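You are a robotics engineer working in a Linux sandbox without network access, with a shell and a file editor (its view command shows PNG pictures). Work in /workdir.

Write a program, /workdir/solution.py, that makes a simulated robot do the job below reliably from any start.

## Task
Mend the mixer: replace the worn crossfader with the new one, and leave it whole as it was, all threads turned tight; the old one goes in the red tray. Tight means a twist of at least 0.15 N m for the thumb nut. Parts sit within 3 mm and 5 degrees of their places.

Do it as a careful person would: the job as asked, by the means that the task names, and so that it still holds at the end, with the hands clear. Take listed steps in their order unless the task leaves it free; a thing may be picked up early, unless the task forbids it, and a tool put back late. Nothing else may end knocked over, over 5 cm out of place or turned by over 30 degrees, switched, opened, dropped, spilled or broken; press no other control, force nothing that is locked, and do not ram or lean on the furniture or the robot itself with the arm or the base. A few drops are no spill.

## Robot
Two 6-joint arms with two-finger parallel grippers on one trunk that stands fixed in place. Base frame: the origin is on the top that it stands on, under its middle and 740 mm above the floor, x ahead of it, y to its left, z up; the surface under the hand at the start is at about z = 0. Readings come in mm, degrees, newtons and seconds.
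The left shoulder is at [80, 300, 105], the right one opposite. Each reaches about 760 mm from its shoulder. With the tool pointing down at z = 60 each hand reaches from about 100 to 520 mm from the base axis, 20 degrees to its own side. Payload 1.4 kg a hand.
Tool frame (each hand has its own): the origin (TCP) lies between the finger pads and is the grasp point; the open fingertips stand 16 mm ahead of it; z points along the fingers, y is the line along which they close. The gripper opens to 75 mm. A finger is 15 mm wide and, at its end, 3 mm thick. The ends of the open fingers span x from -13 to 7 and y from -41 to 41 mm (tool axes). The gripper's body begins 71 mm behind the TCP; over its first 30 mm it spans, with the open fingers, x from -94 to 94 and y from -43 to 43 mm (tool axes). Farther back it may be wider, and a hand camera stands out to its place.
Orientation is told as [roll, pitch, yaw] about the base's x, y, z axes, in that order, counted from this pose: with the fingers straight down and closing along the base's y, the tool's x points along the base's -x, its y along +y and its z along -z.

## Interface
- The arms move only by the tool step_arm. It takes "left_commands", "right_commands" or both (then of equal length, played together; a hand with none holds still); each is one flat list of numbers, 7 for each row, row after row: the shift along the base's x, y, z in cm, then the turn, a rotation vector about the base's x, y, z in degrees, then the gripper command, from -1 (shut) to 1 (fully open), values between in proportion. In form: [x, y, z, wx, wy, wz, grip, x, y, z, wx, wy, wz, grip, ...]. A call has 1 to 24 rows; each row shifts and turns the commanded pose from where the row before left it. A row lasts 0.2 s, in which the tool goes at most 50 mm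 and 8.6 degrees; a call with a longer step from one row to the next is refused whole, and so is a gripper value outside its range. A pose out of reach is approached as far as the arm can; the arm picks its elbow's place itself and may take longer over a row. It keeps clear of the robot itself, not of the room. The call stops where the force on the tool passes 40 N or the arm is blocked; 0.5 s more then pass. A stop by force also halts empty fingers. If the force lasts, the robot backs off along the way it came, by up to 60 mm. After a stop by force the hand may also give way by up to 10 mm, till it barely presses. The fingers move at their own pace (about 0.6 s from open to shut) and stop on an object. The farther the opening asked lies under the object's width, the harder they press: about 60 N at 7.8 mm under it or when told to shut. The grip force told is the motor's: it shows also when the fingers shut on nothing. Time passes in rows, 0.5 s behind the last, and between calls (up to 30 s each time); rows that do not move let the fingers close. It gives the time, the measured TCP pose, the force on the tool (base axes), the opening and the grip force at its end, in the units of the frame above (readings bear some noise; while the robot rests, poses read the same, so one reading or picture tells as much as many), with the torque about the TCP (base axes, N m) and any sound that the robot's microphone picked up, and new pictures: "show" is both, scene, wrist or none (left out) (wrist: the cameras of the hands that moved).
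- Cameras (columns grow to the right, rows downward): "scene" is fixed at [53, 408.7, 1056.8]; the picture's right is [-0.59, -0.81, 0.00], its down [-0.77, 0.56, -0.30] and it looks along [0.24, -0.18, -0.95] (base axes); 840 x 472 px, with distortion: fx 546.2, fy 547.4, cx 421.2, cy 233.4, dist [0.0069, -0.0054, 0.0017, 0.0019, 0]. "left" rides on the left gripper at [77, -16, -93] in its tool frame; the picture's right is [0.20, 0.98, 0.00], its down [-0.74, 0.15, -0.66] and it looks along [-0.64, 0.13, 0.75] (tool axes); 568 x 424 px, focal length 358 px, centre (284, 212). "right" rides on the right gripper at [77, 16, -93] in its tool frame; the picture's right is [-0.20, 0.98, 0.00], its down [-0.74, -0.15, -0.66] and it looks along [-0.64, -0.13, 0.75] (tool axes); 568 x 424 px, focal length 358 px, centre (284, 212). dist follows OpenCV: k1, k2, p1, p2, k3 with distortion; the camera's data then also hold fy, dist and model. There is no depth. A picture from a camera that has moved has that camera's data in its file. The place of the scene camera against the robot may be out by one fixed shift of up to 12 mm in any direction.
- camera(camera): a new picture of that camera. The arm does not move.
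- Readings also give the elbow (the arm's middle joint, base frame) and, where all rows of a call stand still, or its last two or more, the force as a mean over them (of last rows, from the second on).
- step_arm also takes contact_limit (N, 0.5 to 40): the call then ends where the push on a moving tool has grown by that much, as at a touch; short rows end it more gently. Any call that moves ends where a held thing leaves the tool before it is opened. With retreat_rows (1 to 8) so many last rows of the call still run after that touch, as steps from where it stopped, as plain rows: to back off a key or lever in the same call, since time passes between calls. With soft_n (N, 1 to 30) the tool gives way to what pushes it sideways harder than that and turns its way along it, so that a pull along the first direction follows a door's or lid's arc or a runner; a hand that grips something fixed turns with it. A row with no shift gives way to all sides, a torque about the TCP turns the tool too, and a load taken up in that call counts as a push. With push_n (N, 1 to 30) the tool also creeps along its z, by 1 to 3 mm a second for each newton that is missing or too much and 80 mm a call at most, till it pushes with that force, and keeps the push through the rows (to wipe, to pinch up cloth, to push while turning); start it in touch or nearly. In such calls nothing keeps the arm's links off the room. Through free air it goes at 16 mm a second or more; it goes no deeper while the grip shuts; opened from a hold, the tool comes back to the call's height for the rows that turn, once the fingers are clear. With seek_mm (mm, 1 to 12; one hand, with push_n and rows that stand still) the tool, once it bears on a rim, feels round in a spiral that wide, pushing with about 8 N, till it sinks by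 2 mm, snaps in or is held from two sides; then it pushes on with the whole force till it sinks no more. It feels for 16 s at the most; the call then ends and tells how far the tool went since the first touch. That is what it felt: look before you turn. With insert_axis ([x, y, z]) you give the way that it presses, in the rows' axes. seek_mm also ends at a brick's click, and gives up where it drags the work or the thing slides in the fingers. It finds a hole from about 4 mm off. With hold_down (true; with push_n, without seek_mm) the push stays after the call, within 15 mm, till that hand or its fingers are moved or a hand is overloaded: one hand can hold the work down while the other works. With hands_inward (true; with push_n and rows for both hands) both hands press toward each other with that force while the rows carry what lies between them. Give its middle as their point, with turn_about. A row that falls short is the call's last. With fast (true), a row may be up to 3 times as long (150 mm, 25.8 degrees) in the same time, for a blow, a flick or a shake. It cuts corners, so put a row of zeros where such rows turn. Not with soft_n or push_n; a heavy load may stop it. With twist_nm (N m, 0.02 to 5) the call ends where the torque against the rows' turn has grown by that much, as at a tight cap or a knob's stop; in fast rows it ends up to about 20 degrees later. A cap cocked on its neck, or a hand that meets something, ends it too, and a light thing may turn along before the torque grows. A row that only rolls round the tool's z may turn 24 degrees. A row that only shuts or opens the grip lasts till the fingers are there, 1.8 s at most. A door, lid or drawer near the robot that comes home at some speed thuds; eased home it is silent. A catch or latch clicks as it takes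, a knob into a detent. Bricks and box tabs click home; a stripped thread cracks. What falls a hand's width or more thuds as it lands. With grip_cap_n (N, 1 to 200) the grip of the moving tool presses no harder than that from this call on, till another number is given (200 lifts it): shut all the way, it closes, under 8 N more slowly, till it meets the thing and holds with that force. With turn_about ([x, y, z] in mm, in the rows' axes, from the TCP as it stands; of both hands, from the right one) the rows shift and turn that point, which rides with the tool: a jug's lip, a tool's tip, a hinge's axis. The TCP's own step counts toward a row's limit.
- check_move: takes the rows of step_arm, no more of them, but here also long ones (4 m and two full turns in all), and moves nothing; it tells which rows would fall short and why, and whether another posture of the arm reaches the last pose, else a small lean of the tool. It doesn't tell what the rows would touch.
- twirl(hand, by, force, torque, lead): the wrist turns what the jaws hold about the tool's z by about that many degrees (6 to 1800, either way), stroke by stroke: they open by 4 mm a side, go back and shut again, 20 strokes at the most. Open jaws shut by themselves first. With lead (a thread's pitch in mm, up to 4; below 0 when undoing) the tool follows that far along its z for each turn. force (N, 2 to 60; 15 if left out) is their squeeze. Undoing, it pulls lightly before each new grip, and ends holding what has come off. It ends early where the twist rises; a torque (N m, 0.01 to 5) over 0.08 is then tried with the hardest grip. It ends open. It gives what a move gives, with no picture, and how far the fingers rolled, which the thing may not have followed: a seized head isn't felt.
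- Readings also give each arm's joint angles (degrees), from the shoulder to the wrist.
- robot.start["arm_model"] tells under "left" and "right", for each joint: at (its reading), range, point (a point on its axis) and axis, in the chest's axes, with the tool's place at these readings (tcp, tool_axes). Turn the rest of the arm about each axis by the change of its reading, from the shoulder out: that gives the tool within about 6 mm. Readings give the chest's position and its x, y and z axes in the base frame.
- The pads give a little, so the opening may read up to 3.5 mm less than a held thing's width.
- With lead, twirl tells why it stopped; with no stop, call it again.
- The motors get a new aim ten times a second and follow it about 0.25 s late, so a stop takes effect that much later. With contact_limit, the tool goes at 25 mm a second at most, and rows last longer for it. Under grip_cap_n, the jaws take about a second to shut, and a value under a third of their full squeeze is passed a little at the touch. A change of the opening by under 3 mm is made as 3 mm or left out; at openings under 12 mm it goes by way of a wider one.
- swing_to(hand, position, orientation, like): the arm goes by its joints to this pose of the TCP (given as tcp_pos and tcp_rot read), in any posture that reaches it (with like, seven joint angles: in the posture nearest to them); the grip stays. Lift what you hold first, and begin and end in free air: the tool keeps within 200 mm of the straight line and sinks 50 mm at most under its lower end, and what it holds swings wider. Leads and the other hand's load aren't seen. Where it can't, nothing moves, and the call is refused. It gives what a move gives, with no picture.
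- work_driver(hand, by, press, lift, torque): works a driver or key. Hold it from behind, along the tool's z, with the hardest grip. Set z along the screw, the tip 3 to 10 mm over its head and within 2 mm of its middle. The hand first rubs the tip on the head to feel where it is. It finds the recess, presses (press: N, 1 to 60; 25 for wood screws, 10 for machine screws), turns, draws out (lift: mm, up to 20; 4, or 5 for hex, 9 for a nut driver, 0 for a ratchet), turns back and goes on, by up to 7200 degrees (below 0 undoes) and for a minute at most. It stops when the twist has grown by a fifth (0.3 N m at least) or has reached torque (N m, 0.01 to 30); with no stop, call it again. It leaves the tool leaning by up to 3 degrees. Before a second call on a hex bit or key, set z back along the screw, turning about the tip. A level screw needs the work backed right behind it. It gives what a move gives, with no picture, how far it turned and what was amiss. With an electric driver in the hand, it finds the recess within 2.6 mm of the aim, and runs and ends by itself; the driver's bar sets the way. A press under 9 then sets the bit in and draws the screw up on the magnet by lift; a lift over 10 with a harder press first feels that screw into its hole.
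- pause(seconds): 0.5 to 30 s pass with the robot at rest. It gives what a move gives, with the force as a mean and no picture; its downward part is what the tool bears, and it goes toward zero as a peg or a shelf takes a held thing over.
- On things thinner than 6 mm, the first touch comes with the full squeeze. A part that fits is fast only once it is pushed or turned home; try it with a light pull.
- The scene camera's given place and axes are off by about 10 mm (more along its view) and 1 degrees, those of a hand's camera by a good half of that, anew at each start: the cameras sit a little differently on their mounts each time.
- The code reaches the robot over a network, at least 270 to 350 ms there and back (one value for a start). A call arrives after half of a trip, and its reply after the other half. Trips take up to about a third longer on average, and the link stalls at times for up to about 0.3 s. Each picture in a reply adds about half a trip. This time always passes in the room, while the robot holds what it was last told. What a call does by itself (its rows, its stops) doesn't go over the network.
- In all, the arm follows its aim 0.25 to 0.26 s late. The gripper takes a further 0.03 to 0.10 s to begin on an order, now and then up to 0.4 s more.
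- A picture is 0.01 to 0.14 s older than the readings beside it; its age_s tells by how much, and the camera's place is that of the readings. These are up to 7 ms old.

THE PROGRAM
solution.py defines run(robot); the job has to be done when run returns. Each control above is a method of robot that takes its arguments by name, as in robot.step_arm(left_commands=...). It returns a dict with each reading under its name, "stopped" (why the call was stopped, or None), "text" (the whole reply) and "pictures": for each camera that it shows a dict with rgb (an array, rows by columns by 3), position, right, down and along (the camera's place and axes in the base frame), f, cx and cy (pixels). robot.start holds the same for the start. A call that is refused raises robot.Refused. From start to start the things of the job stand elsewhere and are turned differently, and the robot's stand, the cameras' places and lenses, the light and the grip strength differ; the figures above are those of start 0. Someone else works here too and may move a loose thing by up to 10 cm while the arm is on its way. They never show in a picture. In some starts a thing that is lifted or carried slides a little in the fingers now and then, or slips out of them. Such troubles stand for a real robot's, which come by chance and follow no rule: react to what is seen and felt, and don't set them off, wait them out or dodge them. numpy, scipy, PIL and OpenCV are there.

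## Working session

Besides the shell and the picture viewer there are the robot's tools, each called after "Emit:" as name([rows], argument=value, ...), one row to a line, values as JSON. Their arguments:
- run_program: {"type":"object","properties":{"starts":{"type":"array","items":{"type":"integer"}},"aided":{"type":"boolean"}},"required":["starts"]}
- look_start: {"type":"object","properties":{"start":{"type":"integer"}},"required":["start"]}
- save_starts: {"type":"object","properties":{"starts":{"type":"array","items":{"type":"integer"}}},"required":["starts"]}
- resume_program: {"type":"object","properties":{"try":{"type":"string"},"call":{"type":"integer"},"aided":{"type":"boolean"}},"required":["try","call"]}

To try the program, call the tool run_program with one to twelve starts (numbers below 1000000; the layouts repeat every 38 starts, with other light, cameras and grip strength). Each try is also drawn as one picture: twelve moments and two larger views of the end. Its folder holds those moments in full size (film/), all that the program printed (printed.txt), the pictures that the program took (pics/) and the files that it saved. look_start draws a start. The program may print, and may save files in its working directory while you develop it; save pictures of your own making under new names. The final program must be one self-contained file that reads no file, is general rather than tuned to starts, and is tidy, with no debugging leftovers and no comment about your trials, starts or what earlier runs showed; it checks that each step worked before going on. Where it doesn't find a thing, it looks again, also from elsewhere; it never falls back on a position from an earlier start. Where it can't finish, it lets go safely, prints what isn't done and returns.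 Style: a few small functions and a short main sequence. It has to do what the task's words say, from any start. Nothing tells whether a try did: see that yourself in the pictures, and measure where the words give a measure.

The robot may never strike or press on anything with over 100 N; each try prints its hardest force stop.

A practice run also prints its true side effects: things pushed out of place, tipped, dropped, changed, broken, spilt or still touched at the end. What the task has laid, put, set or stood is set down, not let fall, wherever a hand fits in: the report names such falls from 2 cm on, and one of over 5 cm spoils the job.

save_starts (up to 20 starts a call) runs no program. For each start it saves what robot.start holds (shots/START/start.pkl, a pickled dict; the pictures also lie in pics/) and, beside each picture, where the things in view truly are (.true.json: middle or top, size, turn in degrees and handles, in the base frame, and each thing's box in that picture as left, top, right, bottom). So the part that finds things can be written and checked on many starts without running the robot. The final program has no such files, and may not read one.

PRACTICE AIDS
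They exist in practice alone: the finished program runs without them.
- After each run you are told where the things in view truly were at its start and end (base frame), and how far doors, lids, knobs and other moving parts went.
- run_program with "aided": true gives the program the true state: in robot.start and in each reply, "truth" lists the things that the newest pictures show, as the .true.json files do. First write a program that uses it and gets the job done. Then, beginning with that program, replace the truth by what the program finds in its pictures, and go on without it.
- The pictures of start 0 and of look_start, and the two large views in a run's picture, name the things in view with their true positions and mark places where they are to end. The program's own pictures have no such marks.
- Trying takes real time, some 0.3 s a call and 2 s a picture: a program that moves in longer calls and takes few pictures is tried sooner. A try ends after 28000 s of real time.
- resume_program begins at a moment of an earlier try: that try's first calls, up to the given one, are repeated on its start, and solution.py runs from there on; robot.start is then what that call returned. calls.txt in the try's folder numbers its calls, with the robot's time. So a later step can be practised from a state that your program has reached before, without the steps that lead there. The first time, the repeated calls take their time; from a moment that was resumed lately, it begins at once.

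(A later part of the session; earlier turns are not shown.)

View /workdir/tmp/o.png

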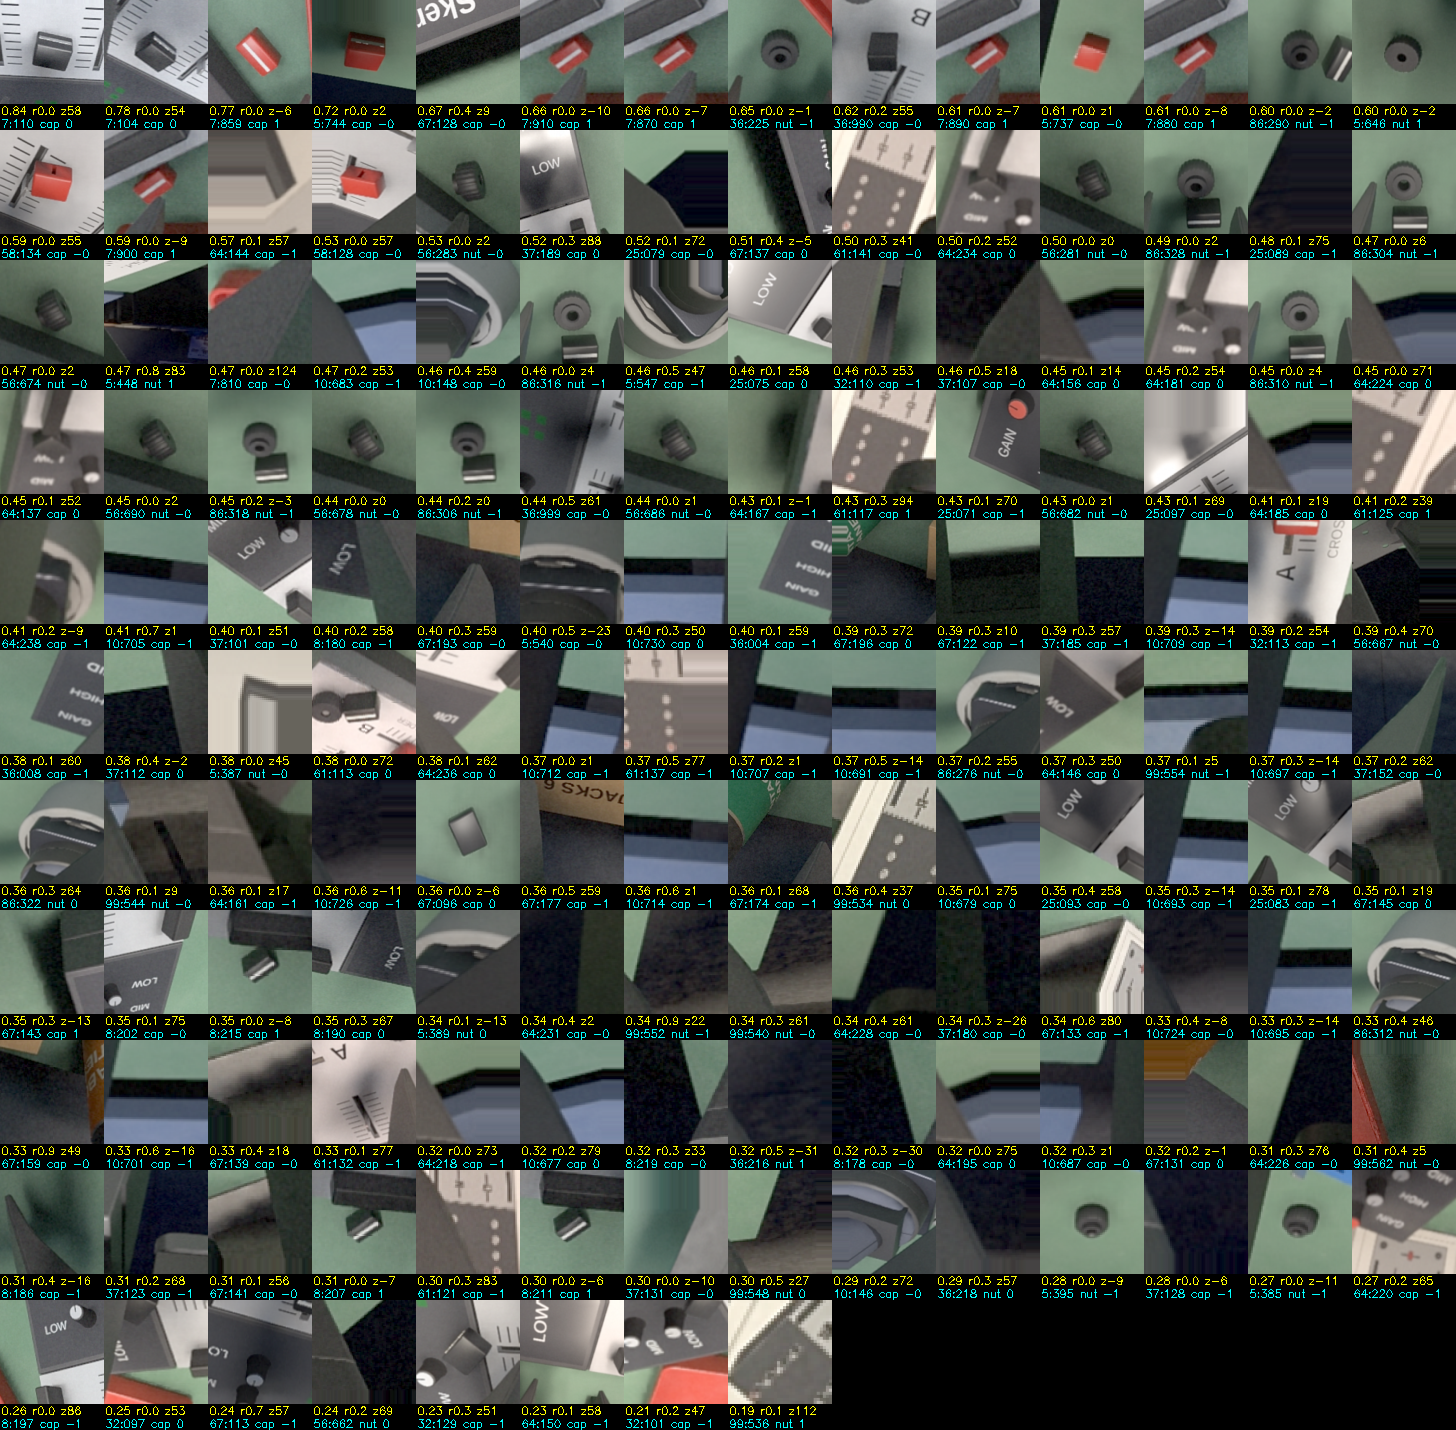

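```bash
cd /workdir && ls && wc -l src/*
```

```text
build.sh
dev
log.txt
pics
runs
shots
solution.py
src
start0
tmp
   74 src/10_geometry.py
  141 src/20_shapes.py
  276 src/30_vision.py
  166 src/40_arm.py
  281 src/50_things.py
   80 src/55_bench.py
  406 src/60_hand.py
  258 src/70_job.py
  111 src/80_main.py
 1793 total
```

```bash
cd /workdir && cat src/10_geometry* src/20_shapes* src/30_vision*
```

```text
"""Replace the crossfader of a scratch mixer with one arm, guided by its hand camera.

Lengths are in mm and angles in degrees. Poses are 4 x 4 matrices in the frame of the arm's
readings. These are only good locally, so every part is measured again right where it is handled.
"""
from collections import Counter, namedtuple
from copy import copy
from dataclasses import dataclass, replace
from functools import cached_property, partial, reduce

import cv2
import numpy as np
from scipy.linalg import expm, logm
from scipy.spatial.transform import Rotation

inv = np.linalg.inv
norm = np.linalg.norm


class Trouble(Exception):
    """A step did not work out."""


# ---------------------------------------------------------------- poses

def pose(x=0.0, y=0.0, z=0.0, roll=0.0, pitch=0.0, yaw=0.0):
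    matrix = np.eye(4)
    matrix[:3, :3] = Rotation.from_euler("xyz", [roll, pitch, yaw], degrees=True).as_matrix()
    matrix[:3, 3] = x, y, z
    return matrix


def to_pose(twist):
    """The pose for a shift and a rotation vector."""
    matrix = np.eye(4)
    matrix[:3, :3] = cv2.Rodrigues(np.radians(twist[3:]))[0]
    matrix[:3, 3] = twist[:3]
    return matrix


def to_twist(matrix):
    return np.r_[matrix[:3, 3], Rotation.from_matrix(matrix[:3, :3]).as_rotvec(degrees=True)]


def step_between(a, b):
    """Shift and turn, in the base's axes, that lead from one pose to another."""
    return np.r_[b[:3, 3] - a[:3, 3], to_twist(b @ inv(a))[3:]]


def stepped(a, step):
    b = to_pose(np.r_[0, 0, 0, step[3:]]) @ a
    b[:3, 3] = a[:3, 3] + step[:3]
    return b


def steps_along(path):
    return [step_between(a, b) for a, b in zip(path, path[1:])]


def apply(matrix, points):
    """Points moved by a pose, or by each of a stack of poses."""
    shift = matrix[..., None, :3, 3] if matrix.ndim > 2 else matrix[:3, 3]
    return np.asarray(points, float) @ np.swapaxes(matrix[..., :3, :3], -1, -2) + shift


def heading(matrix):
    return np.degrees(np.arctan2(matrix[1, 0], matrix[0, 0]))


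def angle_between(a, b):
    return np.degrees(np.arccos(np.clip(a @ b, -1, 1)))


DOWN = pose(pitch=180)


# ---------------------------------------------------------------- what the things look like

MAT, BOARD, RED, BLUE, BEIGE = (90, 135, 100), (45, 100, 55), (205, 45, 40), (60, 110, 205), (195, 185, 170)
BLACK, FINGER, PANEL, CASE, SLOT = (30, 30, 32), (40, 40, 40), (48, 48, 55), (50, 55, 60), (65, 63, 60)
DECK, SILVER, WHITE = (140, 140, 150), (190, 190, 198), (225, 225, 225)
HOLE, KNURL, FLAT = (8, 8, 8), (28, 34, 30), (52, 48, 52)


class Shape:
    """Flat coloured faces, and thin dark lines printed on them."""

    def __init__(self, faces=(), lines=()):
        self.faces, self.lines = list(faces), list(lines)

    def __add__(self, other):
        return Shape(self.faces + other.faces, self.lines + other.lines)

    def at(self, place):
        faces = [(apply(place, corners), place[:3, :3] @ normal, colour) for corners, normal, colour in self.faces]
        return Shape(faces, [apply(place, line) for line in self.lines])

    def shaded(self, place, light=0.6):
        """The shape as it looks in light from above."""
        return Shape([(corners, normal, colour if place[2, :3] @ normal > 0.6 else tuple(light * np.array(colour)))
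                      for corners, normal, colour in self.faces], self.lines)

    def outline(self, eye):
        """The edges that part two colours as seen from this point, and which of them are lines."""
        edges = Counter()
        for corners, normal, colour in self.faces:
            if normal @ (eye - corners[0]) > 0:
                keys = list(map(tuple, corners.round(4).tolist()))
                edges.update((min(a, b), max(a, b), colour) for a, b in zip(keys, keys[1:] + keys[:1]))
        ends = list(dict.fromkeys(key[:2] for key, count in edges.items() if count == 1))
        return np.array(ends + self.lines), np.arange(len(ends) + len(self.lines)) >= len(ends)


def face(corners, colour):
    """A face whose corners run anticlockwise as seen from outside."""
    corners = np.array(corners, float)
    normal = np.cross(corners, np.roll(corners, -1, 0)).sum(0)
    return Shape([(corners, normal / norm(normal), colour)])


def oblong(x, y, z, length, width):
    return np.array([(x + i * length / 2, y + j * width / 2, z) for i, j in ((-1, -1), (1, -1), (1, 1), (-1, 1))])


def circle(x, y, z, diameter, corners=20):
    angles = np.arange(corners) * 2 * np.pi / corners
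    return np.c_[np.cos(angles), np.sin(angles), 0 * angles] * diameter / 2 + (x, y, z)


def walls(rings, colour):
    return total(face([low[k - 1], low[k], high[k], high[k - 1]], colour)
                 for low, high in zip(rings, rings[1:]) for k in range(len(low)))


def solid(rings, colour, top=None):
    """A body lofted through rings of corners, from the lowest up."""
    return walls(rings, colour) + face(rings[0][::-1], colour) + face(rings[-1], top or colour)


def block(x, y, low, high, length, width, colour, top=None):
    return solid([oblong(x, y, z, length, width) for z in (low, high)], colour, top)


def peg(x, y, low, high, diameter, colour, top=None, corners=20):
    return solid([circle(x, y, z, diameter, corners) for z in (low, high)], colour, top)


def total(shapes):
    return sum(shapes, Shape())


def fingers(gap):
    """The fingers and the front of the gripper's body, in the tool's frame."""
    sections = ((-66, -78.4, 3.9, 25.2), (-52.4, -66.5, 3.2, 25.2), (-10.4, -29.7, 1.1, 7.5), (16, -6.5, -0.2, 2.75))
    shape = Shape()
    for side in (1, -1):
        rings = [np.array([(back, inner, z), (6.8, inner, z), (6.8, outer, z), (back, outer, z)])
                 for z, back, inner, outer in sections]
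        shape += solid([((ring + (0, gap / 2, 0)) * (1, side, 1))[::side] for ring in rings], FINGER)
    return shape


def case_shape():
    """The bare mixer: x runs across it, y to its rear."""
    rim, well, floor = oblong(0, -75, 58, 220, 150), oblong(0, -107, 58, 124, 72), oblong(0, -107, 33.3, 124, 72)
    shape = walls([oblong(0, -75, 5, 220, 150), rim], CASE) + walls([rim, well], DECK) + walls([well, floor], CASE)
    shape += face(floor, BOARD) + block(0, 75, 5, 59.7, 220.4, 150, CASE, PANEL)
    for side in (-1, 1):
        shape += face(oblong(side * 36, -38, 58.05, 3, 52), SLOT) + block(side * 44.25, -107, 34.5, 47, 3, 27.6, WHITE)
        shape += total(block(side * 38.05, y, 34.5, 47, 9.4, 3, WHITE) for y in (-119.3, -94.7))
        for k, colour in enumerate([SILVER] * 3 + [RED]):
            knob = [circle(side * 52.1, 35.5 + 31 * k, z, diameter, 12) for z, diameter in ((61, 15), (75.4, 10.8))]
            shape += solid(knob, BLACK, colour)
        for k, colour in enumerate([(30, 90, 40)] * 5 + [(110, 90, 20)] * 2 + [(110, 25, 25)] * 2):
            shape += face(oblong(side * 6.5, 30 + 10 * k, 59.8, 6.6, 5.9), colour)
    return shape


def plate_shape():
    shape = block(0, 0, 0, 3, 218, 147, SILVER) + face(oblong(0, -32, 3.05, 58, 5), SLOT)
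    marks = np.arange(-4, 5) * 6.25
    shape += Shape(lines=[np.array([(x, -38, 3.05), (x, -48.5, 3.05)]) for x in marks])
    for side in (-1, 1):
        shape += block(side * 94.3, 27.6, 3, 19.9, 10.8, 63.7, BLACK)
        shape += face(oblong(side * 36, 36.8, 3.05, 5.1, 56), SLOT) + face(oblong(side * 85, -47, 3.05, 8, 8), SLOT)
        shape += Shape(lines=[np.array([(side * 36 + k * x, 36.85 + y, 3.05) for x in (5.5, 16.5)])
                              for y in marks for k in (-1, 1)])
    return shape


def nut_shape():
    return peg(0, 0, 0.35, 4.7, 14, BLACK, corners=16) + peg(0, 0, 4.7, 15.65, 23, BLACK, corners=24)


def loose_nut_shape():
    """A nut off its stud: its hole shows, and its flats are lighter than its knurl."""
    shape = peg(0, 0, 0.3, 15.7, 6.4, HOLE, corners=12)
    for low, high, diameter in ((0.35, 4.7, 14), (4.7, 15.65, 23)):
        rings = [circle(0, 0, z, diameter, 24) for z in (low, high)]
        shape += walls(rings, KNURL) + face(rings[0][::-1], FLAT) + face(rings[1], FLAT)
    return shape


def fader_shape(colour):
    body = block(0, 0, 0, 2, 80, 19, MAT) + block(0, 0, 2, 21.7, 83.6, 19.6, colour)
    return body + face(oblong(0, 0, 21.75, 54, 3), SLOT) + block(0, 0, 21.7, 38, 7.8, 2, SILVER)


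def tray_shape():
    rim = circle(0, 0, 25, 20, 12) @ pose(yaw=-15)[:3, :3]
    rim[:, :2] += np.sign(rim[:, :2]) * (65, 45)
    return solid([rim * (0.93, 0.9, 0), rim], RED)


PALM = block(-30, 0, -100, -66, 96, 110, FINGER)


# ---------------------------------------------------------------- fitting shapes to pictures

TINTS = (RED, BLUE, MAT, SILVER, BLACK)


class View:
    """A picture with the pose of its camera and the parts of the robot that show in it."""
    blur = 0.7

    def __init__(self, picture, camera=None, hand=()):
        self.rgb, self.hand = picture["rgb"].astype(np.float32), list(hand)
        self.lens = np.array([picture["f"], picture.get("fy", picture["f"])])
        self.centre = np.array([picture["cx"], picture["cy"]]) - 0.5
        self.matrix = np.r_[np.c_[np.diag(self.lens), self.centre], [(0, 0, 1)]]
        if picture.get("dist") is not None:
            self.rgb = cv2.undistort(self.rgb, self.matrix, np.asarray(picture["dist"], float))
        self.size = np.array(self.rgb.shape[1::-1])
        self.smooth = cv2.GaussianBlur(self.rgb, (0, 0), self.blur)
        self.camera = camera_pose(picture) if camera is None else camera

    def tone(self, rgb):
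        """Colours as this view shows them."""
        return rgb

    def project(self, points):
        """Pixels of points that are given in the camera's frame."""
        return points[..., :2] / np.maximum(points[..., 2:], 1) * self.lens + self.centre

    def pixels(self, points):
        return self.project(apply(inv(self.camera), points))

    def inside(self, pixels, margin=0):
        return ((pixels >= margin) & (pixels <= self.size - 1 - margin)).all(-1)

    def overhead(self, image, corner, cell, count):
        """An image of this view, laid onto a square grid that starts at a pose."""
        plane = (inv(self.camera) @ corner)[:3, [0, 1, 3]] * (cell, cell, 1)
        return cv2.warpPerspective(image, self.matrix @ plane, (count, count), flags=cv2.WARP_INVERSE_MAP)

    def toned(self, tone, blur):
        view = copy(self)
        view.tone, view.blur = tone, blur
        view.rgb = view.smooth = cv2.GaussianBlur(tone(self.rgb), (0, 0), blur)
        return view

    @property
    def plain(self):
        return self

    @cached_property
    def hues(self):
        """This view without its brightness, and so without shadows."""
        return self.toned(lambda rgb: 1000 * (rgb + 4) / (rgb + 4).sum(-1, keepdims=True), 1.8)

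    @cached_property
    def lifted(self):
        """This view with its dark parts brought out."""
        return self.toned(lambda rgb: 70 * np.log(rgb + 3), 1.0)

    @cached_property
    def coarse(self):
        """This view at a quarter of its size, in which a fit reaches farther."""
        (f, fy), (cx, cy) = self.lens / 4, (self.centre + 0.5) / 4
        rgb = cv2.resize(self.rgb, None, fx=0.25, fy=0.25, interpolation=cv2.INTER_AREA)
        return View(dict(rgb=rgb, f=f, fy=fy, cx=cx, cy=cy), self.camera, self.hand)

    @cached_property
    def tints(self):
        """For each of the tints, where the picture may show it. The mat sets the white balance."""
        soft = cv2.GaussianBlur(self.rgb, (0, 0), 1.2) + 4
        r, g, b = np.moveaxis(soft, -1, 0)
        green = (g > 1.15 * r) & (g > 1.08 * b) & (g > 50)
        masks = tints_of(soft * MAT / np.median(soft[green], 0) if green.mean() > 0.03 else soft)
        masks[TINTS.index(BLUE)] |= (b > 200) & (b > r + 25) & (b > g + 5)
        return masks

    @cached_property
    def dark_spots(self):
        """Where the picture is darker than it is all around."""
        grey = (self.lifted.rgb.max(-1) / 1.6).astype(np.uint8)
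        return grey < cv2.medianBlur(grey, 121) - 11.0

    def votes(self, tint, others, beside=True):
        """1 where the picture has this tint, -1 where it has not, 0 where a known thing is in the way.

        For what may lie on the other things, not beside them, only their parts of this tint are in the way.
        """
        colours, _, owner = render(self, self.hand + others)
        alike = tints_of(colours)[TINTS.index(tint)] & (colours != PANEL).any(-1)
        hidden = cv2.dilate(((owner >= 0) & (beside | (owner < len(self.hand)) | alike)).astype(np.uint8), np.ones((5, 5)))
        shown = self.tints[TINTS.index(tint)] & (tint is not BLACK or self.dark_spots)
        return np.where(shown, 1, -1).astype(np.float32) * (1 - hidden)


def tints_of(rgb):
    r, g, b = np.moveaxis(rgb, -1, 0)
    red, blue = r > 1.5 * np.maximum(g, b), (b > 1.3 * g) & (b > 1.7 * r) & (b > 42)
    green = (g > 1.25 * r) & (g > 1.13 * b) & (g < 2.4 * r) & (g > 35)
    grey = ~(red | blue | green)
    return np.array([red, blue, green, grey & (g > 95), grey & (g < 120)])


def camera_pose(picture):
    matrix = np.eye(4)
    axes = np.column_stack([picture["right"], picture["down"], picture["along"]])
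    matrix[:3, :3] = Rotation.from_matrix(axes).as_matrix()
    matrix[:3, 3] = picture["position"]
    return matrix


def sample(image, pixels):
    grid = pixels.reshape(len(pixels), -1, 2).astype(np.float32)
    values = cv2.remap(image, grid, None, cv2.INTER_LINEAR, borderMode=cv2.BORDER_REPLICATE)
    return values.reshape(pixels.shape[:-1] + image.shape[2:])


def relief(image, width):
    """The span of an image's values around each pixel."""
    return cv2.morphologyEx(image, cv2.MORPH_GRADIENT, np.ones((width, width)))


def clip_near(corners, near=15):
    """The part of a polygon that lies in front of the camera."""
    if corners[:, 2].min() >= near:
        return corners
    kept = []
    for a, b in zip(corners, np.roll(corners, -1, 0)):
        if a[2] >= near:
            kept.append(a)
        if (a[2] >= near) != (b[2] >= near):
            kept.append(a + (b - a) * (near - a[2]) / (b[2] - a[2]))
    return np.array(kept)


def render(view, things):
    """Flat colours, inverse depth and the index of the thing seen, for (shape, pose) pairs."""
    width, height = view.size
    colours = np.full((height, width, 3), MAT, np.float32)
    nearness = np.zeros((height, width), np.float32)
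    owner = np.full((height, width), -1, np.int8)
    us, vs = ((np.arange(n, dtype=np.float32) - c) / f for n, c, f in zip(view.size, view.centre, view.lens))
    for index, (shape, place) in enumerate(things):
        local = inv(view.camera) @ place
        for corners, normal, colour in shape.faces:
            corners, normal = apply(local, corners), local[:3, :3] @ normal
            distance = normal @ corners[0]
            if distance > -0.1 or corners[:, 2].max() < 16:
                continue
            outline = view.project(clip_near(corners))
            u0, v0 = np.clip(outline.min(0), 0, view.size).astype(int)
            u1, v1 = np.clip(outline.max(0) + 2, 0, view.size).astype(int)
            if u0 >= u1 or v0 >= v1:
                continue
            mask = np.zeros((v1 - v0, u1 - u0), np.uint8)
            cv2.fillPoly(mask, [((outline - (u0, v0)) * 16).round().astype(np.int32)], 1, shift=4)
            a, b, c = normal / distance
            near = np.minimum(a * us[u0:u1] + b * vs[v0:v1, None] + c, 1 / max(corners[:, 2].min(), 15))
            box = np.s_[v0:v1, u0:u1]
            won = (mask > 0) & (near > nearness[box])
            colours[box][won], nearness[box][won], owner[box][won] = colour, near[won], index
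    return colours, nearness, owner


class Edges:
    """Points on those edges of a shape that should show in a view, with the contrast across them."""

    def __init__(self, view, shape, place, others, faint):
        local, shape = inv(view.camera) @ place, shape.shaded(place)
        self.ends, thin = shape.outline(inv(local)[:3, 3])
        spans = norm(np.diff(view.project(apply(local, self.ends)), axis=1)[:, 0], axis=1)
        counts = np.clip((spans / 5).round(), 1, 70).astype(int)
        which = np.repeat(np.arange(len(counts)), counts)
        share = np.concatenate([(np.arange(n) + 0.5) / n for n in counts])[:, None]
        self.ends, self.thin, self.share = self.ends[which], thin[which], share
        self.points = self.ends[:, 0] * (1 - share) + self.ends[:, 1] * share
        self.contrast = np.zeros_like(self.points)
        seen, pixels, normals = self.projected(view, local)
        colours, nearness, owner = render(view, [(shape, place), *others])
        sides = pixels[:, None] + normals[:, None] * np.array([-2.2, 0, 2.2])[:, None]
        u, v = np.clip(sides.round(), 0, view.size - 1).astype(int).T
        depth = 1 / np.maximum(nearness[v, u], 1e-5)
        before, on, after = view.tone(colours[v, u])
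        self.contrast = np.where(self.thin[:, None], on, after - before)
        covered = (owner[v, u] > 0) & (depth < seen[:, 2] - 2)
        strong = norm(self.contrast, axis=1) > np.where(self.thin, 150, faint)
        keep = (seen[:, 2] > 20) & view.inside(pixels, 3) & (depth[1] > seen[:, 2] * 0.98 - 1)
        keep &= ~covered.any(0) & (owner[v, u] == 0).any(0) & strong
        for name in ("ends", "thin", "share", "points", "contrast"):
            setattr(self, name, getattr(self, name)[keep])
        self.contrast /= norm(self.contrast, axis=1, keepdims=True)

    def projected(self, view, local):
        """The points in the camera's frame, their pixels and the edges' normals in the picture."""
        seen = apply(local, self.points)
        pixels = view.project(seen)
        along = view.project(seen + 0.01 * (self.ends[:, 1] - self.ends[:, 0]) @ local[:3, :3].T) - pixels
        along /= norm(along, axis=1, keepdims=True) + 1e-12
        return seen, pixels, along[:, ::-1] * (-1, 1)

    def match(self, view, pixels, normals, reach):
        """How far across each edge the picture shows it, and how clearly (0 to 1)."""
        offsets = np.arange(-reach - 2, reach + 2.1, 0.5)
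        across = pixels[:, None] + normals[:, None] * offsets[:, None]
        along = normals[:, None, ::-1] * (1.5, -1.5)
        colour = sum(sample(view.smooth, across + k * along) for k in (-1, 0, 1)) / 3
        profile = np.einsum("nkc,nc->nk", colour, self.contrast)
        rise = profile[:, 6:-2] - profile[:, 2:-6]
        dip = (profile[:, 8:] + profile[:, :-8] - 2 * profile[:, 4:-4]) * 0.7
        response = np.where(self.thin[:, None], dip, rise)
        offsets = offsets[4:-4]
        middle = response[:, 1:-1]
        peaks = (middle >= response[:, :-2]) & (middle > response[:, 2:]) & (middle > 0)
        best = (peaks * np.abs(middle) * np.exp(-0.5 * (offsets[1:-1] / reach) ** 2)).argmax(1)
        rows = np.arange(len(best))
        left, top, right = (response[rows, best + k] for k in (0, 1, 2))
        found = offsets[best + 1] + np.clip(0.25 * (right - left) / (2 * top - left - right + 1e-6), -0.5, 0.5)
        return found, peaks[rows, best] * top ** 2 / (top ** 2 + 12 ** 2)

    def best_shifts(self, view, local, reach, count):
        """The shifts in the picture at which the edges fit best, with their scores."""
        _, pixels, normals = self.projected(view, local)
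        chosen = np.arange(0, len(pixels), len(pixels) // 250 + 1)
        steps = np.arange(-reach, reach + 1, 2.0)
        shifts = np.stack(np.meshgrid(steps, steps), -1).reshape(-1, 2)
        spots, across = pixels[chosen, None] + shifts, normals[chosen, None] * 2.5
        soft = cv2.GaussianBlur(view.rgb, (0, 0), 1.6)
        rise = np.einsum("nkc,nc->nk", sample(soft, spots + across) - sample(soft, spots - across), self.contrast[chosen])
        score = (rise / (np.abs(rise) + 25) * view.inside(spots)).mean(0).reshape(len(steps), -1)
        peaks = np.flatnonzero(score >= cv2.dilate(score, np.ones((5, 5))))
        return [(score.flat[k], shifts[k]) for k in peaks[np.argsort(-score.flat[peaks])[:count]]]


def refine(view, edges, place, guess, spread, reaches):
    """Least squares on the edges, held toward a guess; gives the pose and the share that fits."""
    for reach in reaches:
        local = inv(view.camera) @ place
        seen, pixels, normals = edges.projected(view, local)
        offsets, clarity = edges.match(view, pixels, normals, reach)
        clarity = clarity * view.inside(pixels, 2)
        pull = normals * view.lens / seen[:, 2:]
        pull = np.c_[pull, -(pull * seen[:, :2]).sum(1) / seen[:, 2]] @ local[:3, :3]
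        jacobian = np.c_[pull, np.radians(np.cross(edges.points, pull))]
        drift, step = to_twist(inv(guess) @ place), np.zeros(6)
        prior = 1 / np.square(spread)
        for scale in (reach / 2, reach / 3, reach / 4, reach / 4):
            weight = 0.5 * clarity / (1 + ((offsets - jacobian @ step) / scale) ** 2) ** 2
            weighted = jacobian.T * weight
            step = np.linalg.solve(weighted @ jacobian + np.diag(prior), weighted @ offsets - prior * drift)
        place = place @ to_pose(step)
    return place, np.mean(clarity * np.exp(-0.5 * ((offsets - jacobian @ step) / (0.5 + 0.57 * view.blur)) ** 2))


def fit(view, shape, guess, spread, others=(), search=0, faint=30):
    """The pose of a shape near a guess, and how well it fits (0 to 1).

    spread tells the guess's doubt along and about the shape's axes; search, in pixels, lets the
    shape be sought that far from where the guess shows it; edges of less contrast than faint are left out.
    Printed lines only count at the end, because one scale mark looks like the next.
    """
    edges = Edges(view, Shape(shape.faces), guess, others, faint)
    if len(edges.points) < 8:
        return guess, 0.0
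    local = inv(view.camera) @ guess
    middle = apply(local, edges.points).mean(0)
    shifts = [shift for _, shift in edges.best_shifts(view, local, search, 3)] if search else []
    trials = []
    for shift in [np.zeros(2), *shifts]:
        moved = pose(*(view.camera[:3, :3] @ np.r_[shift * middle[2] / view.lens, 0])) @ guess
        trials.append(refine(view, edges, moved, guess, spread, (8, 8, 6, 6, 4, 4, 3) if search else (5, 4, 3)))
    place = max(trials, key=lambda trial: trial[1])[0]
    edges = Edges(view, shape, place, others, faint)
    if len(edges.points) < 8:
        return guess, 0.0
    return refine(view, edges, place, guess, spread, (4, 3, 2.5, 2.5))
```

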